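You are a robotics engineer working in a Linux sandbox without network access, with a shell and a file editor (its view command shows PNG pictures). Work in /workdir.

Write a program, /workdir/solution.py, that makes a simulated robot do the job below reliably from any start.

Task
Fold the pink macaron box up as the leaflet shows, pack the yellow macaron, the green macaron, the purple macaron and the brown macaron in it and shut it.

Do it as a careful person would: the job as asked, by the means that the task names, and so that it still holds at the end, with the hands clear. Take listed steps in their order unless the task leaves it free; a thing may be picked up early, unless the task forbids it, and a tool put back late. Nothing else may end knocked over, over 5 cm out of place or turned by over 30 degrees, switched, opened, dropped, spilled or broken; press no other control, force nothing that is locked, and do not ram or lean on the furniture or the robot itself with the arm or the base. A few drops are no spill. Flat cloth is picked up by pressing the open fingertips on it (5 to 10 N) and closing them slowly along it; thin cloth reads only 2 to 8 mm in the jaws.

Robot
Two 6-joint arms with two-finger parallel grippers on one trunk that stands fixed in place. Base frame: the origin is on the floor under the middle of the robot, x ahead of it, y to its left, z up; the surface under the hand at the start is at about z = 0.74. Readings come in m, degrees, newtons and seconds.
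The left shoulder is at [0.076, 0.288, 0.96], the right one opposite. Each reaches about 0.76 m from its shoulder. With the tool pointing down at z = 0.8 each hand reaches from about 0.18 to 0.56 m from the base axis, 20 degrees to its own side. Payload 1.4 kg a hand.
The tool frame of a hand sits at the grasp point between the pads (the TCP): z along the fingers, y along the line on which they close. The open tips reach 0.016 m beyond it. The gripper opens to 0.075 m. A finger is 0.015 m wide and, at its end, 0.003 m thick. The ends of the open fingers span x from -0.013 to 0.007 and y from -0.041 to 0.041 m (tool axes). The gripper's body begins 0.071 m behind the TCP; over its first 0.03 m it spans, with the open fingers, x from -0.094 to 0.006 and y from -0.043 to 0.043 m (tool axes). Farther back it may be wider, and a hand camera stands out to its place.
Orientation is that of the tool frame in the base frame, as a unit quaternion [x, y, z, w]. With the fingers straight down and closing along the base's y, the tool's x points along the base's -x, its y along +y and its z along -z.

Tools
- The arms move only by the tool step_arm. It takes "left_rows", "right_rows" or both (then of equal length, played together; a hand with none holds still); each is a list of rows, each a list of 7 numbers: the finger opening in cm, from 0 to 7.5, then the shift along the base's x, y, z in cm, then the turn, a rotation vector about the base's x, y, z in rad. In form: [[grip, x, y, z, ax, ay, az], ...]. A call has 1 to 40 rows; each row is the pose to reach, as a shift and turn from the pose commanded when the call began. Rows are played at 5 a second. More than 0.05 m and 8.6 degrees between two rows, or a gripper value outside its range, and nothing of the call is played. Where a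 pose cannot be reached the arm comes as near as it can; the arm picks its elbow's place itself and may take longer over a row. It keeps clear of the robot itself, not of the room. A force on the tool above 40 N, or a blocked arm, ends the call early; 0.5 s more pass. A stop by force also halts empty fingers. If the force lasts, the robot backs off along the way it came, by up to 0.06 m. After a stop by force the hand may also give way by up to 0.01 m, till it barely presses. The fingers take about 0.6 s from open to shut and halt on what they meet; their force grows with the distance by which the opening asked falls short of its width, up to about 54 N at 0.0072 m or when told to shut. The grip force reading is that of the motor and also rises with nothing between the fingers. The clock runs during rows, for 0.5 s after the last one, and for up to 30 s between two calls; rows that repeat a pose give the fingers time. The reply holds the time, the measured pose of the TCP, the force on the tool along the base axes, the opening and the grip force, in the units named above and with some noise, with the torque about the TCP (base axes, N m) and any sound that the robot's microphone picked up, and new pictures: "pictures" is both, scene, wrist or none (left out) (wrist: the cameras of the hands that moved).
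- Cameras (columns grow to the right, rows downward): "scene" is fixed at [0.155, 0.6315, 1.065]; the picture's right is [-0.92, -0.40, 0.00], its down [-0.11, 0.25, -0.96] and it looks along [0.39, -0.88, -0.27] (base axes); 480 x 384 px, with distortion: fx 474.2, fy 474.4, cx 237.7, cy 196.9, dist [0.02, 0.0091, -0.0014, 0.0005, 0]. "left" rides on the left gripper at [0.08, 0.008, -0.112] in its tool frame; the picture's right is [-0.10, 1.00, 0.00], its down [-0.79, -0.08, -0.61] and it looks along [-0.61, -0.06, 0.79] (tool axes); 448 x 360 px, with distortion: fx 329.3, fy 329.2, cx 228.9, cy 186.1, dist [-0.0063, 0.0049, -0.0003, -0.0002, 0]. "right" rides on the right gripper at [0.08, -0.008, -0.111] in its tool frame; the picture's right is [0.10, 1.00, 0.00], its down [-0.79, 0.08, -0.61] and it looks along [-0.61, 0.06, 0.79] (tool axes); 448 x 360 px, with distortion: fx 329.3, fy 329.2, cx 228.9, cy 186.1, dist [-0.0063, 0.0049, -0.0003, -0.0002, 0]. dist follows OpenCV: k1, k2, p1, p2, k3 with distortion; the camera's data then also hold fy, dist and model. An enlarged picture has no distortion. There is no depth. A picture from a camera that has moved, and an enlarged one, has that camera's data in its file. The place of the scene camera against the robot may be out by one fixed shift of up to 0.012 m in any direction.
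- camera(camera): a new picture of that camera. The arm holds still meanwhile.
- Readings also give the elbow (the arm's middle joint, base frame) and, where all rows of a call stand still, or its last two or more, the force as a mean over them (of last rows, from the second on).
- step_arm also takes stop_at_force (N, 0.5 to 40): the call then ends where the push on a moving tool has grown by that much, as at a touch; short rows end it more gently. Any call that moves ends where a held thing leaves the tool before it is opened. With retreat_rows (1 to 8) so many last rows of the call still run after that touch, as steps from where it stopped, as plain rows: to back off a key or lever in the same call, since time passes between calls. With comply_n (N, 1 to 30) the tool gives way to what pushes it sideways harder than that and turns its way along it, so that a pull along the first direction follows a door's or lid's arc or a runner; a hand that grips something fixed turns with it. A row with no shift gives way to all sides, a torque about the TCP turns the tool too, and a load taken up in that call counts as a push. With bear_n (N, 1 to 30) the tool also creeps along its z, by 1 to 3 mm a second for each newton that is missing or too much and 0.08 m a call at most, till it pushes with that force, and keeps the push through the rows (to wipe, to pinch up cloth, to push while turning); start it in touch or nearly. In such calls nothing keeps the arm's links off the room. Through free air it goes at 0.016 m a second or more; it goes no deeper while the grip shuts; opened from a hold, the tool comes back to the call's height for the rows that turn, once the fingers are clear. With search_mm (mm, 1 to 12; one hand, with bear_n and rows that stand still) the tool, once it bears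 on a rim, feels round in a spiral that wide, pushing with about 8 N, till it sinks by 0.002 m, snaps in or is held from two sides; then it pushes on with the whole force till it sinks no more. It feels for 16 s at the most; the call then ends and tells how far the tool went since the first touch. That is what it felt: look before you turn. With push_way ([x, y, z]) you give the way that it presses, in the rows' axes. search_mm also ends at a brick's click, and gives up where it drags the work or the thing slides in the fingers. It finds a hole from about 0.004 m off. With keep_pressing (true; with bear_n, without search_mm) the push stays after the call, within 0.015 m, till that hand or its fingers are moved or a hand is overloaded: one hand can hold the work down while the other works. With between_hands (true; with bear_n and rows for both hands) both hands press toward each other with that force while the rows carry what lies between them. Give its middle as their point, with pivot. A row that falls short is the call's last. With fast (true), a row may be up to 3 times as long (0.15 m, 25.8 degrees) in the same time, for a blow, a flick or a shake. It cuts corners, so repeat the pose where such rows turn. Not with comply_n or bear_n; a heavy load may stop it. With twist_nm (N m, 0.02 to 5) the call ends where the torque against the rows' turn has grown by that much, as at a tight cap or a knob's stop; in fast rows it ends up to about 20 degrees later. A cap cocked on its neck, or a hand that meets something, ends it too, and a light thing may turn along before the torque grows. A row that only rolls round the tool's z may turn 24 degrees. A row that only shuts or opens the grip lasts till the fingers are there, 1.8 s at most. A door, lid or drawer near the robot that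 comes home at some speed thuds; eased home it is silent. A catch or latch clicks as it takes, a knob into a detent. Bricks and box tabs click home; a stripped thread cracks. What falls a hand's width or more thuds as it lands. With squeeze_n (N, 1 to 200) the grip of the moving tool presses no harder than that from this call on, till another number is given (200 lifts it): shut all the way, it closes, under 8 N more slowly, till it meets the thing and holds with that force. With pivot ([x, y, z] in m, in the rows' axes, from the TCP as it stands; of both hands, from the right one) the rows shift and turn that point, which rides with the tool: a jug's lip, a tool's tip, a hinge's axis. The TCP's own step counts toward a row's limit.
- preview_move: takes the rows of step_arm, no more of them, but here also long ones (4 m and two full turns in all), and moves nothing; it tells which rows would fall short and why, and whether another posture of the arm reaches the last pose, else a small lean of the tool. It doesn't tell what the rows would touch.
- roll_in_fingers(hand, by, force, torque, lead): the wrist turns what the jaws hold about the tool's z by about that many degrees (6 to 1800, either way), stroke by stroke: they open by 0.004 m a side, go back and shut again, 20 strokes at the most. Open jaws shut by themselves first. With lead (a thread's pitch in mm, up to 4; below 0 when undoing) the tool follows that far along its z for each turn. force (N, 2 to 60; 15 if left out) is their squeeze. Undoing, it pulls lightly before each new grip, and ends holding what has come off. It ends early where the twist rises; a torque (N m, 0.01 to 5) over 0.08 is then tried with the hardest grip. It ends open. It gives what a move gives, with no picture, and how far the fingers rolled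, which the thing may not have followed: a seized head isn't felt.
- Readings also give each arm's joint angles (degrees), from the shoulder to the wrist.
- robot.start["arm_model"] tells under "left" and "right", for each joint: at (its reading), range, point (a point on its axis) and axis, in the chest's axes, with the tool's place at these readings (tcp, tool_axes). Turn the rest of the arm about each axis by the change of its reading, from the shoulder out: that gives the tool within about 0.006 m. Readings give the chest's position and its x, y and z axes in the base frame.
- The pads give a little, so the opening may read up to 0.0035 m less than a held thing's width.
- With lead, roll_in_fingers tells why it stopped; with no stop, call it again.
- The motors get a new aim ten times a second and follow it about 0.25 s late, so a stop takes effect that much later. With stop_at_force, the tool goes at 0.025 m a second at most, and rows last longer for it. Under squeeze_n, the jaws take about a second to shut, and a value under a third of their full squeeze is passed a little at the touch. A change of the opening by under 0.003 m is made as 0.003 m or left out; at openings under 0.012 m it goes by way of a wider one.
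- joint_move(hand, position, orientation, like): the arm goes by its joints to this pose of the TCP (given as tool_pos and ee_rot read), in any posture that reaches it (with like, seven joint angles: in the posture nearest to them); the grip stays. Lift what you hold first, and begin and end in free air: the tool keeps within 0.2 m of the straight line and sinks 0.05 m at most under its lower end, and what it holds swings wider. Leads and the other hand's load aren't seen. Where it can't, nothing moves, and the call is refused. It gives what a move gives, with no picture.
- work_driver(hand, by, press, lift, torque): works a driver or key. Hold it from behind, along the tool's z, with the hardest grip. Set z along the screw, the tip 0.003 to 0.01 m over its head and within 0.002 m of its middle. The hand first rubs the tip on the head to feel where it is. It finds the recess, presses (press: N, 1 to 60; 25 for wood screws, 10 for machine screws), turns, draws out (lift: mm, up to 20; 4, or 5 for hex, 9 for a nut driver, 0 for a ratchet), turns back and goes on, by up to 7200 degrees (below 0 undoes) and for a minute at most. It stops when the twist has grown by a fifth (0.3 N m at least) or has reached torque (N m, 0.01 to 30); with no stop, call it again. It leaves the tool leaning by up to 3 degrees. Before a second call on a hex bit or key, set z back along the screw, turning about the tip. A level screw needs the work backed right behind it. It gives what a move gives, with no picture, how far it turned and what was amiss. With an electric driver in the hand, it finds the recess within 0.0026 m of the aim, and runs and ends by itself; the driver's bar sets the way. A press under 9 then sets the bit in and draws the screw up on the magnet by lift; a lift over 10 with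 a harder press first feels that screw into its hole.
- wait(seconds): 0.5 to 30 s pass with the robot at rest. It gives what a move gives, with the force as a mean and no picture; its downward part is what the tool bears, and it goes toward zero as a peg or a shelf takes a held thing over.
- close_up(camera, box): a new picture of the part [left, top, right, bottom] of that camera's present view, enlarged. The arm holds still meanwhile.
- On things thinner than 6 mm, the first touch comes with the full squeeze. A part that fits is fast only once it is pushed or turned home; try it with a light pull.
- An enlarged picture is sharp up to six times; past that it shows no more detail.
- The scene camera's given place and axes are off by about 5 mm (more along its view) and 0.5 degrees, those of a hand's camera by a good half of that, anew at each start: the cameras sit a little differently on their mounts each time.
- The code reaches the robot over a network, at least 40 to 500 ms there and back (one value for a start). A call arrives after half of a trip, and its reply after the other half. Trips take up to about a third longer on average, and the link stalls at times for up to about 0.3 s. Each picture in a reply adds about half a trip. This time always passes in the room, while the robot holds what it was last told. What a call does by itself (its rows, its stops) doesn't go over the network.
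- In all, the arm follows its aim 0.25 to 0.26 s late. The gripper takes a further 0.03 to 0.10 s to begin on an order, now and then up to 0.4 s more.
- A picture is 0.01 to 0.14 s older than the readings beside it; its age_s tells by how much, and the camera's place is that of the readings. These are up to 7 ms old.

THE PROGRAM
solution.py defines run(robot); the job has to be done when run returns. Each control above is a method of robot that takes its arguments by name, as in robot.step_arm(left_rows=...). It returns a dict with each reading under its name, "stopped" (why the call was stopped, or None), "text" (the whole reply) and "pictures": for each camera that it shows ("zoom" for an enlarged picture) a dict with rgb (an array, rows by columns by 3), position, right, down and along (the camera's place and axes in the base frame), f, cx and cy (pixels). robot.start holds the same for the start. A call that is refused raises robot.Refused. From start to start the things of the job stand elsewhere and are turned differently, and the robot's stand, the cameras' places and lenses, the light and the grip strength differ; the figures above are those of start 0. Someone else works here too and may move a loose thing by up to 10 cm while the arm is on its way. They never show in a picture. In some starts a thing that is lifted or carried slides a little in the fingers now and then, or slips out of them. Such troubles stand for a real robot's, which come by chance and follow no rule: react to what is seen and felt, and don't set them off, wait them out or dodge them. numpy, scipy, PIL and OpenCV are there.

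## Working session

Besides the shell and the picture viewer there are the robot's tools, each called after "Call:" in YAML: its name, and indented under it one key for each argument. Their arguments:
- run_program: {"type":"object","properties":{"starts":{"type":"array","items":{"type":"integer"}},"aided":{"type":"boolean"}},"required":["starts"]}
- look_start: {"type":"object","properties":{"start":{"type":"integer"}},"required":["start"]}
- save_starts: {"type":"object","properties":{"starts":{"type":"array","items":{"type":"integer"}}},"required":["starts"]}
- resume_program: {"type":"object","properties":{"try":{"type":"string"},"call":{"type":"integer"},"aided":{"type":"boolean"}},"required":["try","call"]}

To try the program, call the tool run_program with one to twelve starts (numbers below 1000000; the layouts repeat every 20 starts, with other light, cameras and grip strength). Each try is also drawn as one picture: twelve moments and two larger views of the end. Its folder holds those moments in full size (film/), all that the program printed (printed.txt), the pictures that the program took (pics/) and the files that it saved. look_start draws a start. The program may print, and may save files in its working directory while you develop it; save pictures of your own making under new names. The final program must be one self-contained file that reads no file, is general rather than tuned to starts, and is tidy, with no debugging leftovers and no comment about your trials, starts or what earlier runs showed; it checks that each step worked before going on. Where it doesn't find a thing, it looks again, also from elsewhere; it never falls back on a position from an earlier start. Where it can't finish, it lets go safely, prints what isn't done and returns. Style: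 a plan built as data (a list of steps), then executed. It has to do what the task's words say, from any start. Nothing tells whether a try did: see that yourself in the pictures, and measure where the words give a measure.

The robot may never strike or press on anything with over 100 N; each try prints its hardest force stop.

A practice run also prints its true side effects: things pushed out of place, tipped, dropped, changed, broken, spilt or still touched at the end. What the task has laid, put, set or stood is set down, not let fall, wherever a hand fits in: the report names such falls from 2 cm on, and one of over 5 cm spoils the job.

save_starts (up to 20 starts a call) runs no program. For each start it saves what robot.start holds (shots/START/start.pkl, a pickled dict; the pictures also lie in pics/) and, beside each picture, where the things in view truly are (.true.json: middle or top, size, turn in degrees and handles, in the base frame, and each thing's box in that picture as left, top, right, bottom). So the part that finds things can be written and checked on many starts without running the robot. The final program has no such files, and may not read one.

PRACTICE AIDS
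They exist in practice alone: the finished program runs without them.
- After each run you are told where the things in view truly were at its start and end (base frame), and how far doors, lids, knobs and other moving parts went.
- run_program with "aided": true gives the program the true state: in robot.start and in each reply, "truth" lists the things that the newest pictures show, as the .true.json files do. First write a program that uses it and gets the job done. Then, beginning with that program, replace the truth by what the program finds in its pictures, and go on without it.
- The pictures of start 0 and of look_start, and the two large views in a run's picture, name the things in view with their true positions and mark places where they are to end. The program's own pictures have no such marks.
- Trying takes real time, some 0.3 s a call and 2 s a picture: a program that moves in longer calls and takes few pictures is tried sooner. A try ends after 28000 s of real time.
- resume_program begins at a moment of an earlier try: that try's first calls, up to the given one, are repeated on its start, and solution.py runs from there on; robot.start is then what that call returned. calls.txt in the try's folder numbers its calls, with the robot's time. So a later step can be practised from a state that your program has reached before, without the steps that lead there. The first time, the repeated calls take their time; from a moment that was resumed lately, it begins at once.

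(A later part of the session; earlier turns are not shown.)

```bash
cd /workdir; ls dev; ls runs | tail -5; wc -l dev/*.py; cat dev/mk
```

```text
cal2.py
clr.py
clr2.py
clr3.py
dry.py
e1.py
e10.py
e11.py
e12.py
e13.py
e2.py
e3.py
e4.py
e5.py
e6.py
e7.py
e8.py
e9.py
idf.py
idk.py
kin0.py
lib0.py
lib1.py
lib2.py
mk
ops.py
pr
sheet.py
vis0.py
029_start2
030_start2
031_start2
032_start2
033_start2
    8 dev/cal2.py
   22 dev/clr.py
   42 dev/clr2.py
   17 dev/clr3.py
   62 dev/dry.py
   21 dev/e1.py
   33 dev/e10.py
   11 dev/e11.py
    2 dev/e12.py
    2 dev/e13.py
   28 dev/e2.py
   18 dev/e3.py
   28 dev/e4.py
   21 dev/e5.py
    9 dev/e6.py
   13 dev/e7.py
   24 dev/e8.py
   23 dev/e9.py
   12 dev/idf.py
   23 dev/idk.py
   27 dev/kin0.py
   69 dev/lib0.py
  139 dev/lib1.py
  170 dev/lib2.py
   97 dev/ops.py
   10 dev/sheet.py
   57 dev/vis0.py
  988 total
#!/bin/bash
# RES="023 49" ./mk files...
cd /workdir/dev
python3 - $RES > /tmp/state.py <<'P'
import sys,pickle,glob
print('STATE=',repr(pickle.dumps(pickle.load(open(glob.glob(f'/workdir/runs/{sys.argv[1]}*')[0]+'/states.pkl','rb'))[int(sys.argv[2])])) if len(sys.argv)>1 else None)
P
cat /tmp/state.py cal2.py lib2.py "$@" > ../solution.py; OMP_NUM_THREADS=1 python3 dry.py 2>&1 | tail -${N:-12}
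```

```bash
cd /workdir/dev; cat lib2.py; cat cal2.py
```

```text
import numpy as np, cv2, pickle
from scipy.spatial.transform import Rotation as Rot
np.set_printoptions(precision=1,suppress=True,linewidth=170)
DOWN=np.diag([-1.,1.,-1.]); J=[0,1,3,4,5,6]
def rv(v):
    t=np.sqrt(v[0]**2+v[1]**2+v[2]**2)
    if t<1e-12: return np.eye(3)
    K=np.array([[0,-v[2],v[1]],[v[2],0,-v[0]],[-v[1],v[0],0]])/t; return np.eye(3)+np.sin(t)*K+(1-np.cos(t))*K@K
def Rx(d): return rv([np.radians(d),0,0])
def Ry(d): return rv([0,np.radians(d),0])
def Rz(d): return rv([0,0,np.radians(d)])
def logR(R): return cv2.Rodrigues(R)[0].ravel() if np.trace(R)<2.9999 else np.array([R[2,1]-R[1,2],R[0,2]-R[2,0],R[1,0]-R[0,1]])/2
def ori(yaw,lu=0,lv=0):
    "hand's top leans to +u by lu, to +v by lv"
    return rv(np.radians([-lv,lu,0]))@Rz(yaw)@DOWN
def cross(a,b): return np.stack([a[...,1]*b[...,2]-a[...,2]*b[...,1],a[...,2]*b[...,0]-a[...,0]*b[...,2],a[...,0]*b[...,1]-a[...,1]*b[...,0]],-1)
class Chain:
    def __init__(s,m,chest=(0,0,0.96)):
        s.at=np.radians(np.array(m['at'])[J]); s.pt=(np.array(m['point'])[J]+chest)*1000; s.ax=np.array(m['axis'])[J]; s.ax/=np.linalg.norm(s.ax,axis=1)[:,None]
        s.tcp=(np.array(m['tcp'])+chest)*1000; u,_,v=np.linalg.svd(np.array(m['tool_axes']).T); s.R=u@v
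        s.lim=np.radians(np.array(m['range'])[J])
    def fk(s,q):
        R=np.eye(3);t=np.zeros(3);P=[];A=[]
        for p,a,d in zip(s.pt,s.ax,q-s.at):
            P.append(R@p+t);A.append(R@a); E=rv(a*d); t=t+R@(p-E@p); R=R@E
        return R@s.tcp+t,R@s.R,np.array(P),np.array(A)
    def ik(s,p,R,q):
        q=np.array(q,float)
        for _ in range(40):
            t,Q,P,A=s.fk(q); e=np.r_[p-t,logR(R@Q.T)*150]
            if abs(e).max()<1e-2: break
            Jm=np.vstack([cross(A,t-P).T,A.T*150]); d=np.linalg.solve(Jm.T@Jm+np.eye(6),Jm.T@e); q+=d*min(1,0.4/abs(d).max())
        return q
    def grav(s,q):
        t,R,P,A=s.fk(q)
        C=np.array([P[0],(P[1]+P[2])/2,(P[2]+P[3])/2,(P[3]+P[4])/2,P[5],P[5]+R[:,2]*30]); m=np.array([0,1.47,.98,.47,.4,.65])
        M=np.cumsum(m[::-1])[::-1]; S=np.cumsum((m[:,None]*C)[::-1],0)[::-1]-M[:,None]*P
        return (cross(S,np.array([0,0,-9.81e-3]))*A).sum(1)
G0=np.array([0,8,4.7,0,0,0])

SERVO=1/np.array([350,350,300,25,22,12.]); PLAY=np.radians([.08,.28,.16,.46,.43,.55])
class Arm:
    def __init__(s,name,start,cal):
        s.h=name; s.ch=Chain(cal['model'][name]); s.__dict__.update(cal[name]); s.read(start)
        s.g=start[name+'_grip_width']*1000; s.tip=np.array([0,0,16.]); s.reset(s.q); s.frame=(np.zeros(3),np.eye(3))
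    def reset(s,q): s.qd=s.qc=q; s.sgn=np.zeros(6); s.f=np.zeros(3)
    def read(s,r):
        s.p=np.array(r[s.h+'_tool_pos'])*1000; s.R=Rot.from_quat(r[s.h+'_ee_rot']).as_matrix(); s.F=np.array(r.get(s.h+'_mean force',r[s.h+'_force'])); s.M=np.array(r[s.h+'_moment'])
        s.q=s.ch.ik(s.p,s.R,np.radians(np.array(r[s.h+'_joint angles'])[J])); s.w=r[s.h+'_grip_width']*1000
    def dq(s,q): return s.off+s.sag*(s.ch.grav(q)-G0)
    def base(s): return s.Bt+s.BR@s.frame[0],s.BR@s.frame[1]
    def true(s,q,tip=None):
        Bt,BR=s.base(); t,R,_,_=s.ch.fk(q+s.dq(q)); R=BR.T@R
        return BR.T@(t-Bt)+R@(s.tip if tip is None else tip),R
    def solve(s,p,R,q):
        Bt,BR=s.base(); qt=s.ch.ik(Bt+BR@(p-R@s.tip),BR@R,q+s.off)
        return qt-s.dq(qt-s.off)
    def give(s,q,f):
        t,R,P,A=s.ch.fk(q); return (SERVO+abs(s.sag))*(cross(A,t+R@s.tip-P)@(s.base()[1]@f))/1000
    def load(s):
        t,R,P,A=s.ch.fk(s.q); return -(cross(A[1],t-P[1])@s.F/1000+A[1]@s.M)
    def felt(s):
        "force the tip exerts, and where the tip then is"
        t,R,P,A=s.ch.fk(s.q); tau=-(cross(A,t-P)@s.F/1000+A@s.M); Jt=cross(A,t+R@s.tip-P)@s.base()[1]/1000
        w=1/np.array([.4,.6,.6,.15,.13,.1]); f=np.linalg.lstsq(Jt*w[:,None],(tau-FRIC*s.sgn)*w,rcond=None)[0]
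        return f,s.true(s.q-abs(s.sag)*(Jt@f))[0],tau
FRIC=np.array([.49,0,.84,.2,.165,.115])
class Short(Exception): pass
class Bot:
    def __init__(s,robot,cal):
        s.robot=robot; s.r=robot.start; s.log=[]; s.n=0; s.truth={}; s.note(s.r); s.scene=cal['scene']; s.cal=cal
        s.L=Arm('left',s.r,cal); s.R=Arm('right',s.r,cal); s.arms={'L':s.L,'R':s.R}; s.frame=(np.zeros(3),np.eye(3)); s.states={}; s.mem={}
        if STATE:
            st=pickle.loads(STATE); s.n=st['n']; s.frame=s.L.frame=s.R.frame=st['frame']; s.truth=dict(st['truth'],**s.truth); s.mem=st['mem']
            for h in 'LR': s.arms[h].__dict__.update(st[h])
    def stash(s):
        import copy
        s.states[s.n]=copy.deepcopy(dict(n=s.n,frame=s.frame,truth=s.truth,mem=s.mem,**{h:{k:getattr(a,k) for k in('qd','qc','sgn','f','g','tip')} for h,a in s.arms.items()}))
    def note(s,r):
        s.fresh={}
        for t in r.get('truth') or []: k=t['name'].replace('pink macaron box','').strip() or 'box'; s.truth[k]=s.fresh[k]=t
    def call(s,name,**kw):
        s.stash(); r=getattr(s.robot,name)(**kw); s.n+=1
        if 'left_tool_pos' in r:
            s.r=r; s.L.read(r); s.R.read(r)
        s.note(r)
        ex=[l for l in r['text'].split('\n') if l and not l.startswith(('t:','left_','right_','chest','left joints','right joints','stops so far'))]
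        if ex and name not in('camera','close_up'): print('   !',s.n,' | '.join(ex)[:260])
        return r
    def plan(s,a,pts,step,ang):
        lim=None;out=[];q=a.qd;(p,R),g,f,sg=a.true(q),a.g,a.f,a.sgn
        for w in pts:
            w=list(w)+[None]*3
            P=p if w[0] is None else np.array(w[0],float); Q=R if w[1] is None else w[1]; G=g if w[2] is None else w[2]; F=np.zeros(3) if w[3] is None else np.array(w[3],float); d=logR(Q@R.T)
            n=max(1,int(np.ceil(max(np.linalg.norm(P-p)/step,np.degrees(np.linalg.norm(d))/ang,np.linalg.norm(F-f)/4)-1e-2)))
            for i in range(1,n+1):
                k=i/n; qn=a.solve(p+(P-p)*k,rv(d*k)@R,q); sg=np.clip(sg+(qn-q)/np.radians(.04),-1,1); q=qn; fk=f+(F-f)*k
                out.append(dict(qd=q,sgn=sg,f=fk,g=g+(G-g)*k,qc=q+PLAY*sg+a.give(q,fk)))
                if (q<a.ch.lim[:,0]).any() or (q>a.ch.lim[:,1]).any(): lim=q
            p,R,g,f=P,Q,G,F
        if lim is not None: print('LIMIT',a.h,np.degrees(lim))
        return out
    def go(s,step=25,ang=7,hold=1,**kw):
        paths={s.arms[h]:s.plan(s.arms[h],kw.pop(h),step,ang) for h in 'LR' if h in kw}
        n=max(len(v) for v in paths.values())+hold
        for v in paths.values(): v+=[v[-1]]*(n-len(v))
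        for i in range(0,n,40):
            args={}
            for a,v in paths.items():
                cp,cR=a.ch.fk(a.qc)[:2]; T=[a.ch.fk(x['qc'])[:2] for x in v[i:i+40]]
                args[a.h+'_rows']=[[float(np.clip(x['g'],0,75))/10,*((p-cp)/10).tolist(),*logR(R@cR.T).tolist()] for (p,R),x in zip(T,v[i:i+40])]
            r=s.call('step_arm',**args,**kw)
            for a,v in paths.items():
                a.__dict__.update(v[i:i+40][-1])
                if 'short' in r['text']: a.reset(a.q)
            if r['stopped']: s.L.reset(s.L.q); s.R.reset(s.R.q); raise Short
            if 'short' in r['text']: raise Short
            if r['stopped']: break
        return r
    def jump(s,h,p,R):
        a=s.arms[h]; q=a.solve(np.array(p,float),R,a.q); t,Q=a.ch.fk(q)[:2]
        s.call('joint_move',hand=a.h,position=(t/1000).tolist(),orientation=Rot.from_matrix(Q).as_quat().tolist(),like=np.insert(np.degrees(q),2,0).tolist())
        a.reset(q)
    def at(s,h): a=s.arms[h]; return a.true(a.q)[0]
    def cmd(s,h): a=s.arms[h]; return a.true(a.qd)[0]
    def say(s,h,tag=''):
        for k in h:
            a=s.arms[k]; f,p,_=a.felt(); print(s.n,tag,k,'at',p,'off',p-s.cmd(k),'f',f,'ff',a.f,'w %.0f'%a.w)
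    def keep(s,cam,pic,tag):
        s.log.append(dict(tag=tag,n=s.n,cam=cam,pic=pic,q={a.h:a.q for a in s.arms.values()},read={k:v for k,v in s.r.items() if k not in('pictures','text')},truth=dict(s.truth))); return pic
    def snap(s,cam,tag=''): return s.keep(cam,s.call('camera',camera=cam)['pictures'][cam],tag)
    def see(s,P=(0,0,30),size=300,tag=''):
        c=s.scene; d=(s.cal['Bt']+s.cal['BR']@(s.frame[0]+s.frame[1]@np.array(P,float)))/1000-c['position']; z=d@c['along']; u=c['cx']+c['f']*(d@c['right'])/z; v=c['cy']+c['f']*(d@c['down'])/z
        W,H=480,384; w=min(W,size/1000*c['f']/z); hh=w*H/W
        u=np.clip(u,w/2,W-w/2); v=np.clip(v,hh/2,H-hh/2)
        s.keep('zoom',s.call('close_up',camera='scene',box=[int(x) for x in(u-w/2,v-hh/2,u+w/2,v+hh/2)])['pictures']['zoom'],tag)
        s.angles(tag)
    def pose(s):
        M={'box':(0,0),'back wall':(0,-76.5),'front wall':(0,76.5),'left side':(71.5,0),'right side':(-71.5,0)}
        k=[n for n in M if n in s.fresh]
        if len(k)<3: return None
        X=np.array([M[n] for n in k],float); Y=np.array([(s.cal['BR'].T@(np.array(s.fresh[n].get('pivot',s.fresh[n]['centre']))*1000-s.cal['Bt']))[:2] for n in k])
        x,y=X-X.mean(0),Y-Y.mean(0); R=Rz(np.degrees(np.arctan2((x[:,0]*y[:,1]-x[:,1]*y[:,0]).sum(),(x*y).sum())))
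        return np.r_[Y.mean(0)-R[:2,:2]@X.mean(0),0],R
    def locate(s):
        s.call('camera',camera='scene'); s.frame=s.L.frame=s.R.frame=s.pose() or s.frame
    def angles(s,tag=''):
        p=s.pose(); o='' if p is None else 'box %.0f %.0f %.1f'%(*(s.frame[1].T@(p[0]-s.frame[0]))[:2],np.degrees(logR(p[1]@s.frame[1].T)[2]))
        print('  ',s.n,tag,o,'tilt',s.truth['box']['tilt'],' '.join(''.join(w[0] for w in k.split())+('=' if k in s.fresh else '~')+'%.0f'%t['now'] for k,t in s.truth.items() if 'now' in t and abs(t['now'])>0.6))
    def save(s): s.stash(); pickle.dump(s.log,open('log.pkl','wb')); pickle.dump(s.states,open('states.pkl','wb'))
def run(robot):
    b=Bot(robot,CAL)
    try: main(b)
    except Short: print('SHORT'); b.say('LR'); b.see()
    finally: b.save()
def touch(b,h,start,step=1.2):
    p=np.array(start,float); a=b.arms[h]; b.go(**{h:[(p+[0,0,2],)]},step=6); b.go(**{h:[(p,)]},step=1); zs=[b.at(h)[2]]; T=[a.load()]
    for i in range(10):
        p=p-[0,0,step]; b.go(**{h:[(p,)]},step=1,hold=2); zs.append(b.at(h)[2]); T.append(a.load())
        if T[-1]>1.5: break
    print('touch',h,np.array(zs),np.array(T),'cmd',p[2].round(1)); return zs[-1]
def hold(b,h,uv,R,z=3,f=14):
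    b.arms[h].tip=np.array([0,0,16.]); b.go(**{h:[((*uv,z+25),R,0)]}); z0=touch(b,h,(*uv,z+6))
    b.go(**{h:[((*uv,z0),R,0,(0,0,-f))]}); b.say(h,'hold')
def letgo(b,h,up=30):
    p=b.cmd(h); b.go(**{h:[(p,),(p+[0,0,3],),(p+[0,0,up],)]},step=12)
def tipshot(b,a,tag,w=70):
    c=np.array([80,8 if a.h=='left' else -8,-112.]); s=1 if a.h=='left' else -1
    Rc=np.array([[-.1*s,1,0],[-.79,-.08*s,-.61],[-.61,-.06*s,.79]]); d=Rc@(a.tip-c); u,v=np.clip(229+329*d[0]/d[2],w/2,448-w/2),np.clip(186+329*d[1]/d[2],w*.4,360-w*.4)
    b.keep('zoom',b.call('close_up',camera=a.h,box=[int(x) for x in(u-w/2,v-w*.4,u+w/2,v+w*.4)])['pictures']['zoom'],tag)
from numpy import array
CAL={'model': {'left': {'at': [40.97, 10.77, 0.0, 86.16, 82.57, 90.38, 40.3], 'range': [[-148.0, 173.0], [-88.0, 118.0], [0.0, 0.0], [2.0, 175.0], [-88.0, 88.0], [2.0, 178.0], [-118.0, 118.0]], 'point': [[0.06, 0.3, -0.0409], [0.0751, 0.2869, 0.0], [0.0751, 0.2869, 0.0], [0.1123, 0.2545, 0.2593], [0.3014, 0.0903, 0.2893], [0.3318, 0.064, 0.2157], [0.3023, 0.0899, 0.18]], 'axis': [[0.0, 0.0, -1.0], [0.6557, 0.755, 0.0], [0.0, 0.0, 0.0], [0.6557, 0.755, 0.0], [0.6557, 0.755, 0.0], [0.755, -0.6557, 0.0086], [-0.0109, 0.0006, 0.9999]], 'slides': [False, False, False, False, False, False, False], 'tcp': [0.2598, 0.0903, 0.0486], 'tool_axes': [[-0.9999, 0.0116, -0.0109], [0.0116, 0.9999, -0.0005], [0.0109, -0.0006, -0.9999]]}, 'right': {'at': [30.39, 14.85, 0.0, 94.17, 71.33, 89.7, 29.82], 'range': [[-148.0, 173.0], [-88.0, 118.0], [0.0, 0.0], [2.0, 175.0], [-88.0, 88.0], [2.0, 178.0], [-118.0, 118.0]], 'point': [[0.06, -0.3, -0.0409], [0.0772, -0.2899, 0.0], [0.0772, -0.2899, 0.0], [0.1356, -0.2556, 0.2552], [0.3523, -0.1286, 0.2321], [0.386, -0.1088, 0.1578], [0.3516, -0.1288, 0.1228]], 'axis': [[0.0, 0.0, 1.0], [-0.5059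, 0.8626, 0.0], [0.0, 0.0, 0.0], [-0.5059, 0.8626, 0.0], [-0.5059, 0.8626, 0.0], [-0.8626, -0.5059, 0.006], [-0.0078, 0.0015, -1.0]], 'slides': [False, False, False, False, False, False, False], 'tcp': [0.3066, -0.129, -0.0079], 'tool_axes': [[-0.9999, -0.01, 0.0078], [-0.01, 1.0, 0.0016], [-0.0078, 0.0015, -1.0]]}}, 'Bt': array([332.,  -8., 740.]), 'BR': array([[ 0.992966, -0.118404,  0.      ],
       [ 0.118404,  0.992966,  0.      ],
       [ 0.      ,  0.      ,  1.      ]]), 'scene': {'position': array([0.1275, 0.6295, 1.1574]), 'right': array([-0.897 , -0.4421,  0.    ]), 'down': array([-0.1809,  0.3671, -0.9124]), 'along': array([ 0.4033, -0.8184, -0.4092]), 'f': 471.5, 'cx': 237.7, 'cy': 196.9, 'fy': 471.7, 'dist': array([ 0.02  ,  0.0091, -0.0014,  0.0005,  0.    ]), 'model': 'radial', 'age_s': 0.05}, 'left': {'off': array([ 0.00192 ,  0.013963,  0.000873, -0.001047,  0.02234 , -0.032638]), 'sag': array([0.      , 0.000349, 0.      , 0.010996, 0.027053, 0.      ]), 'Bt': array([328.883947,  -1.971374, 732.938903]), 'BR': array([[ 0.992876, -0.118389,  0.013439],
       [ 0.118409,  0.992965, -0.000698],
       [-0.013261,  0.002284,  0.999909]])}, 'right': {'off': array([-0.011345, -0.01309 ,  0.020769, -0.118508, -0.035954,  0.07278 ]), 'sag': array([ 0.      ,  0.001571, -0.000698,  0.008378,  0.020595,  0.      ]), 'Bt': array([351.519174,  -1.100681, 738.913033]), 'BR': array([[ 0.99268 , -0.118817,  0.021642],
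       [ 0.118999,  0.992867, -0.007324],
       [-0.020618,  0.009846,  0.999739]])}}
```

```bash
cd /workdir/dev; cat ops.py; cat e12.py e13.py
```

```text
def meet(b,h,edge,n,push=3.5,hov=2.0):
    edge=np.array([*edge[:2],0.]); n=np.array([*n[:2],0.]); a=b.arms[h]
    z0=touch(b,h,edge-5*n+[0,0,7]); zc=z0+hov; log=[]
    for d,f in((-5,0),(-2,0),(1,0),(1,push*.5),(1,push)):
        for k in range(3):
            b.go(**{h:[(edge+d*n+[0,0,zc],None,None,f*n)]},step=1.5); e=b.at(h)[2]-z0-hov; log.append('%.1f/%.1f'%((b.at(h)-edge)@n,e+hov)); zc-=.6*e
            if abs(e)<.7: break
    print('meet',' '.join(log))
    b.go(**{h:[(edge+n+[0,0,zc-3],None,None,push*n)]},step=1,hold=2); b.say(h,'seated')
    return z0,zc
Z=np.array([0,0,1.])
def cs(t): return np.cos(np.radians(t)),np.sin(np.radians(t))
def other(h): return 'R' if h=='L' else 'L'
def ang(b,h,name,w=140):
    if type(b.robot).__name__=='Fake': return 10
    if name=='front':
        tipshot(b,b.arms[h],name,400); x=[b.truth[k]['now'] for k in('front wall','wall top','inner wall')]; print('    front',x); return round(sum(x),1)
    tipshot(b,b.arms[h],name,w); return b.truth[name]['now']
def track(b,h,pts,step=3,gain=.8,lim=(30,30,6),d=None,talk=False):
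    a=b.arms[h]; d=np.zeros(3) if d is None else d
    for p,*w in pts:
        b.go(**{h:[(p+d,*w)]},step=step); f,q,_=a.felt(); d=np.clip(d+gain*(p-q),-np.array(lim),lim)
        if talk: print('     track',q,'err',q-p,'f',f)
    return d
def pry(b,h,name,c,n,R,O,tip,push=16,top=34,hf=29):
    a=b.arms[h]; k=other(h); H=b.cmd(k); c=np.array([*c,0.]); n=np.array([*n,0.]); a.tip=np.array(tip,float)
    b.go(**{h:[(c+(R+7)*n+85*Z,O,75),(c+(R+7)*n+25*Z,)]})
    for att in range(3):
        z0,zc=meet(b,h,c+R*n,-n,3)
        def arc(z,f=push): S=z/R; C=np.sqrt(1-S*S); return (c+(R-1)*C*n+(z0+z)*Z,O,75,-f*C*n+(-f*S+np.interp(z,[0,14],[-3,push*.25]))*Z)
        b.go(**{h:[arc(0)],k:[(H,None,None,push*.45*n-hf*Z)]},hold=2)
        b.go(**{h:[arc(z) for z in np.r_[np.arange(.4,6,.4),np.arange(6,R*cs(top)[1],1.2)]]},step=3); m=ang(b,h,name); b.say(h+k,m)
        b.go(**{h:[arc(R*cs(top)[1],0),(c+(R+13)*n+R*.5*Z,),(c+(R+9)*n+(z0+4)*Z,),(c+(R+4)*n+(z0+2.5)*Z,)],k:[(H,None,None,-hf*Z)]},step=6); r=ang(b,h,name); print('pry',name,m,r)
        if r>5: break
    else: raise Short
    b.mem['z0']=z0
def under(b,h,name,c,n,R,f=8,lam=7):
    c=np.array([*c,0.]); n=np.array([*n,0.]); z0=b.mem['z0']; Cl,Sl=cs(lam)
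    def u(t,d,k): C,S=cs(t); return (c+(R*C+1.5*S-d*Sl)*n+(z0+1.5+R*S-1.5*C-d*Cl)*Z,None,None,-f*k*n+f*k*.3*C*Z)
    b.go(**{h:[(c+(R-2.5)*n+(z0+2.5)*Z,None,None,-f*.6*n)]},step=2)
    b.go(**{h:[u(t,d*R/48,k) for t,d,k in((15,6,.9),(22,7,1),(30,8,1),(42,10,1),(58,12,.8))]},step=3); b.say(h,ang(b,h,name))
def over(b,h,name,c,n,r,ts,f,back=True):
    c=np.array([*c,0.]); n=np.array([*n,0.]); z0=b.mem['z0']
    def p(t,r,f): C,S=cs(t); return (c+(r*C+1.5*S)*n+(z0+1.5+r*S-1.5*C)*Z,None,None,f*(-S*n+C*Z))
    track(b,h,[p(t,r,np.interp(t,[130,150],[f,f+3])) for t in ts],talk=True); b.say(h,ang(b,h,name))
    if back: b.go(**{h:[p(t,r+2,0) for t in ts[::-1] if t>85]+[(c+12*n+(r+40)*Z,)]},step=8); b.see(tag=name)
HOLD={'R':((-12,-20),ori(0,-12,-28)),'L':((-12,20),ori(0,-12,28))}
def pin(b,h):
    uv,O=HOLD[h]; b.locate(); b.arms[h].tip=np.array([0,0,16.]); b.go(**{h:[((*uv,90),O,0)]}); hold(b,h,uv,O,f=26); b.locate()
def away(b,h):
    s=1 if h=='L' else -1; p=b.cmd(h); b.go(**{h:[(p,),(p+[0,0,3],)]},step=12); b.arms[h].tip=np.array([0,0,16.]); p=b.cmd(h); b.go(**{h:[((*p[:2],max(p[2],100)),),((0,s*130,150),ori(0))]})
def start(b): b.jump('L',(60,120,150),ori(-90)); b.jump('R',(0,-130,150),ori(0))
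def side(b,s,V=35):
    name='left side' if s>0 else 'right side'; c=(s*71.5,V); n=(s,0); b.locate()
    pry(b,'L',name,c,n,48,ori(-90,s*7,30),(7,s*37.5,16)); under(b,'L',name,c,n,48); over(b,'L',name,c,n,38,(75,95,115,132,144,153,160,162),5)
def drag(b,h,d):
    H=b.cmd(h); d=np.array([*d,0.]); b.go(**{h:[(H,None,None,-8*Z),(H+d,None,None,5*d/np.linalg.norm(d)-8*Z),(H+d,None,None,-8*Z)]},step=4); b.see(tag='drag'); letgo(b,h,20)
def ear(b,h,s,end=140):
    w=1 if h=='L' else -1; name=('left ' if s>0 else 'right ')+('front' if w>0 else 'back')+' ear'; a=b.arms[h]; b.locate(); a.tip=np.array([0,0,16.]); c=np.array([s*71.5,w*73,0])
    def P(e,z=None,f=2):
        I=lambda x,y:np.interp(e,x,y); C,S=cs(e); d=np.array([-s*S,w*C,0]); m=np.array([s*C,w*S,0]); g=I([-30,30],[60,30])
        O=Rz(s*w*I([-10,30],[0,38]))@ori(-90*w,s*8,28*w)
        return (c+(z or I([40,70],[12,30]))*Z+50*d+2*m-O@[0,s*w*g/2,0],O,g,-f*m)
    b.go(**{h:[((*b.cmd(h)[:2],max(b.cmd(h)[2],90)),),P(-55,90,0),P(-55,f=0)]})
    b.go(**{h:[P(e) for e in range(-45,76,15)]},step=5); b.say(h,ang(b,h,name,200))
    O=ori(-90*w,0,28*w)
    def Q(ui,uo,v,z=33,f=0): return ((s*(ui+uo)/2,w*v,z),O,uo-ui,(0,-w*f,0))
    b.go(**{h:[P(45,32,0),P(30,70,0),Q(62,92,125,70),Q(62,92,125)]},step=12); b.say(h,ang(b,h,name,200))
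    b.go(**{h:[Q(48,88,112,f=1),Q(35,86,95,f=2),Q(33,86,78,f=2)]},step=5); b.say(h,ang(b,h,name,200))
    b.go(**{h:[Q(33,83,64,f=2),Q(37,77,53,f=2),Q(47,72,46,f=1)]},step=4,hold=3); b.say(h,ang(b,h,name,200))
    b.angles(); b.go(**{h:[Q(12,72,46),Q(12,72,52,75)]},step=8); b.see(tag=name)
def front(b):
    b.locate(); pry(b,'L','front',(0,127),(0,1),49,ori(0,-10,7),(7,37.5,16),top=52)
def front2(b):
    h='L'; z0=b.mem['z0']
    def P(t,r,d,f): C,S=cs(t); return (np.array([0,76.5+r*C,z0+r*S-d]),None,None,(0,-f,f*.3*C))
    b.go(L=[((0,173,z0+2.5),None,None,(0,-3,0))],step=2)
    b.go(L=[P(t,r,d,f) for t,r,d,f in((12,98,7,4),(25,96,10,4),(45,94,13,4),(65,93,14,3.5))],step=3); b.say('L',ang(b,h,'front'))
    b.go(L=[P(t,93,14,3) for t in(80,90)],step=3); b.say('L',ang(b,h,'front')); b.see((0,70,50))
    b.go(L=[P(t,93,14,0) for t in(75,60)]+[((0,150,90),),((0,150,110),)],step=10); ang(b,h,'front')
def front3(b):
    h='L'; b.L.tip=np.array([0,0,16.]); O=ori(0,-5,0); b.locate()
    def Q(vi,vo,z,f=(0,0)): return (np.array([-10,(vi+vo)/2,z]),O,vo-vi,(0,*f))
    def T(t,vo,f):
        C,S=cs(t); c,s=cs(t/2); v=76.5-6.8*s-33*S+1.5*C+np.interp(t,[60,100],[3,0]); return Q(v,max(v,vo),49.6+6.8*c+33*C+1.5*S,(-f*C,-f*S))
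    b.go(L=[Q(150,150,105),Q(150,150,62),Q(125,125,68,(-2,0)),Q(100,100,80,(-3,0)),T(10,0,3)],step=6); b.say('L',ang(b,h,'front')); d=None
    for t,vo,f in((35,70,5),(60,85,6),(85,88,6),(105,88,6),(120,84,5),(135,80,4),(150,78,2),(165,78,1)):
        d=track(b,h,[T(t,vo,f)],d=d,lim=(0,12,4)); b.say('L',(t,ang(b,h,'front')))
        if t in(85,135): b.see((0,60,40),220)
    b.go(L=[Q(70,77,17)],step=2,hold=4); b.say('L',ang(b,h,'front')); b.see((0,60,40),220)
    b.go(L=[Q(73,73,17)],step=2,hold=4); b.say('L',ang(b,h,'front'))
    b.go(L=[Q(60,86,17),Q(60,86,75)],step=8); ang(b,h,'front'); b.see((0,60,40),220)
def play(b,steps):
    for i,(f,*a) in enumerate(steps):
        if i<b.mem.get('next',0): continue
        b.mem['next']=i; print('== step',i,f.__name__,a,'at call',b.n); f(b,*a)
    b.mem['next']=len(steps); print('== end at call',b.n)
def main(b):
    play(b,[(start,),(pin,'R'),(side,1),(drag,'R',(25,0)),(pin,'R'),(side,-1),(ear,'L',-1),(ear,'L',1),(away,'L'),(away,'R'),(pin,'L'),(ear,'R',-1),(ear,'R',1),(away,'R'),(away,'L')])
def main(b):
    play(b,[(pin,'R'),(front,),(front2,),(front3,),(away,'L'),(away,'R')]); b.see()
```

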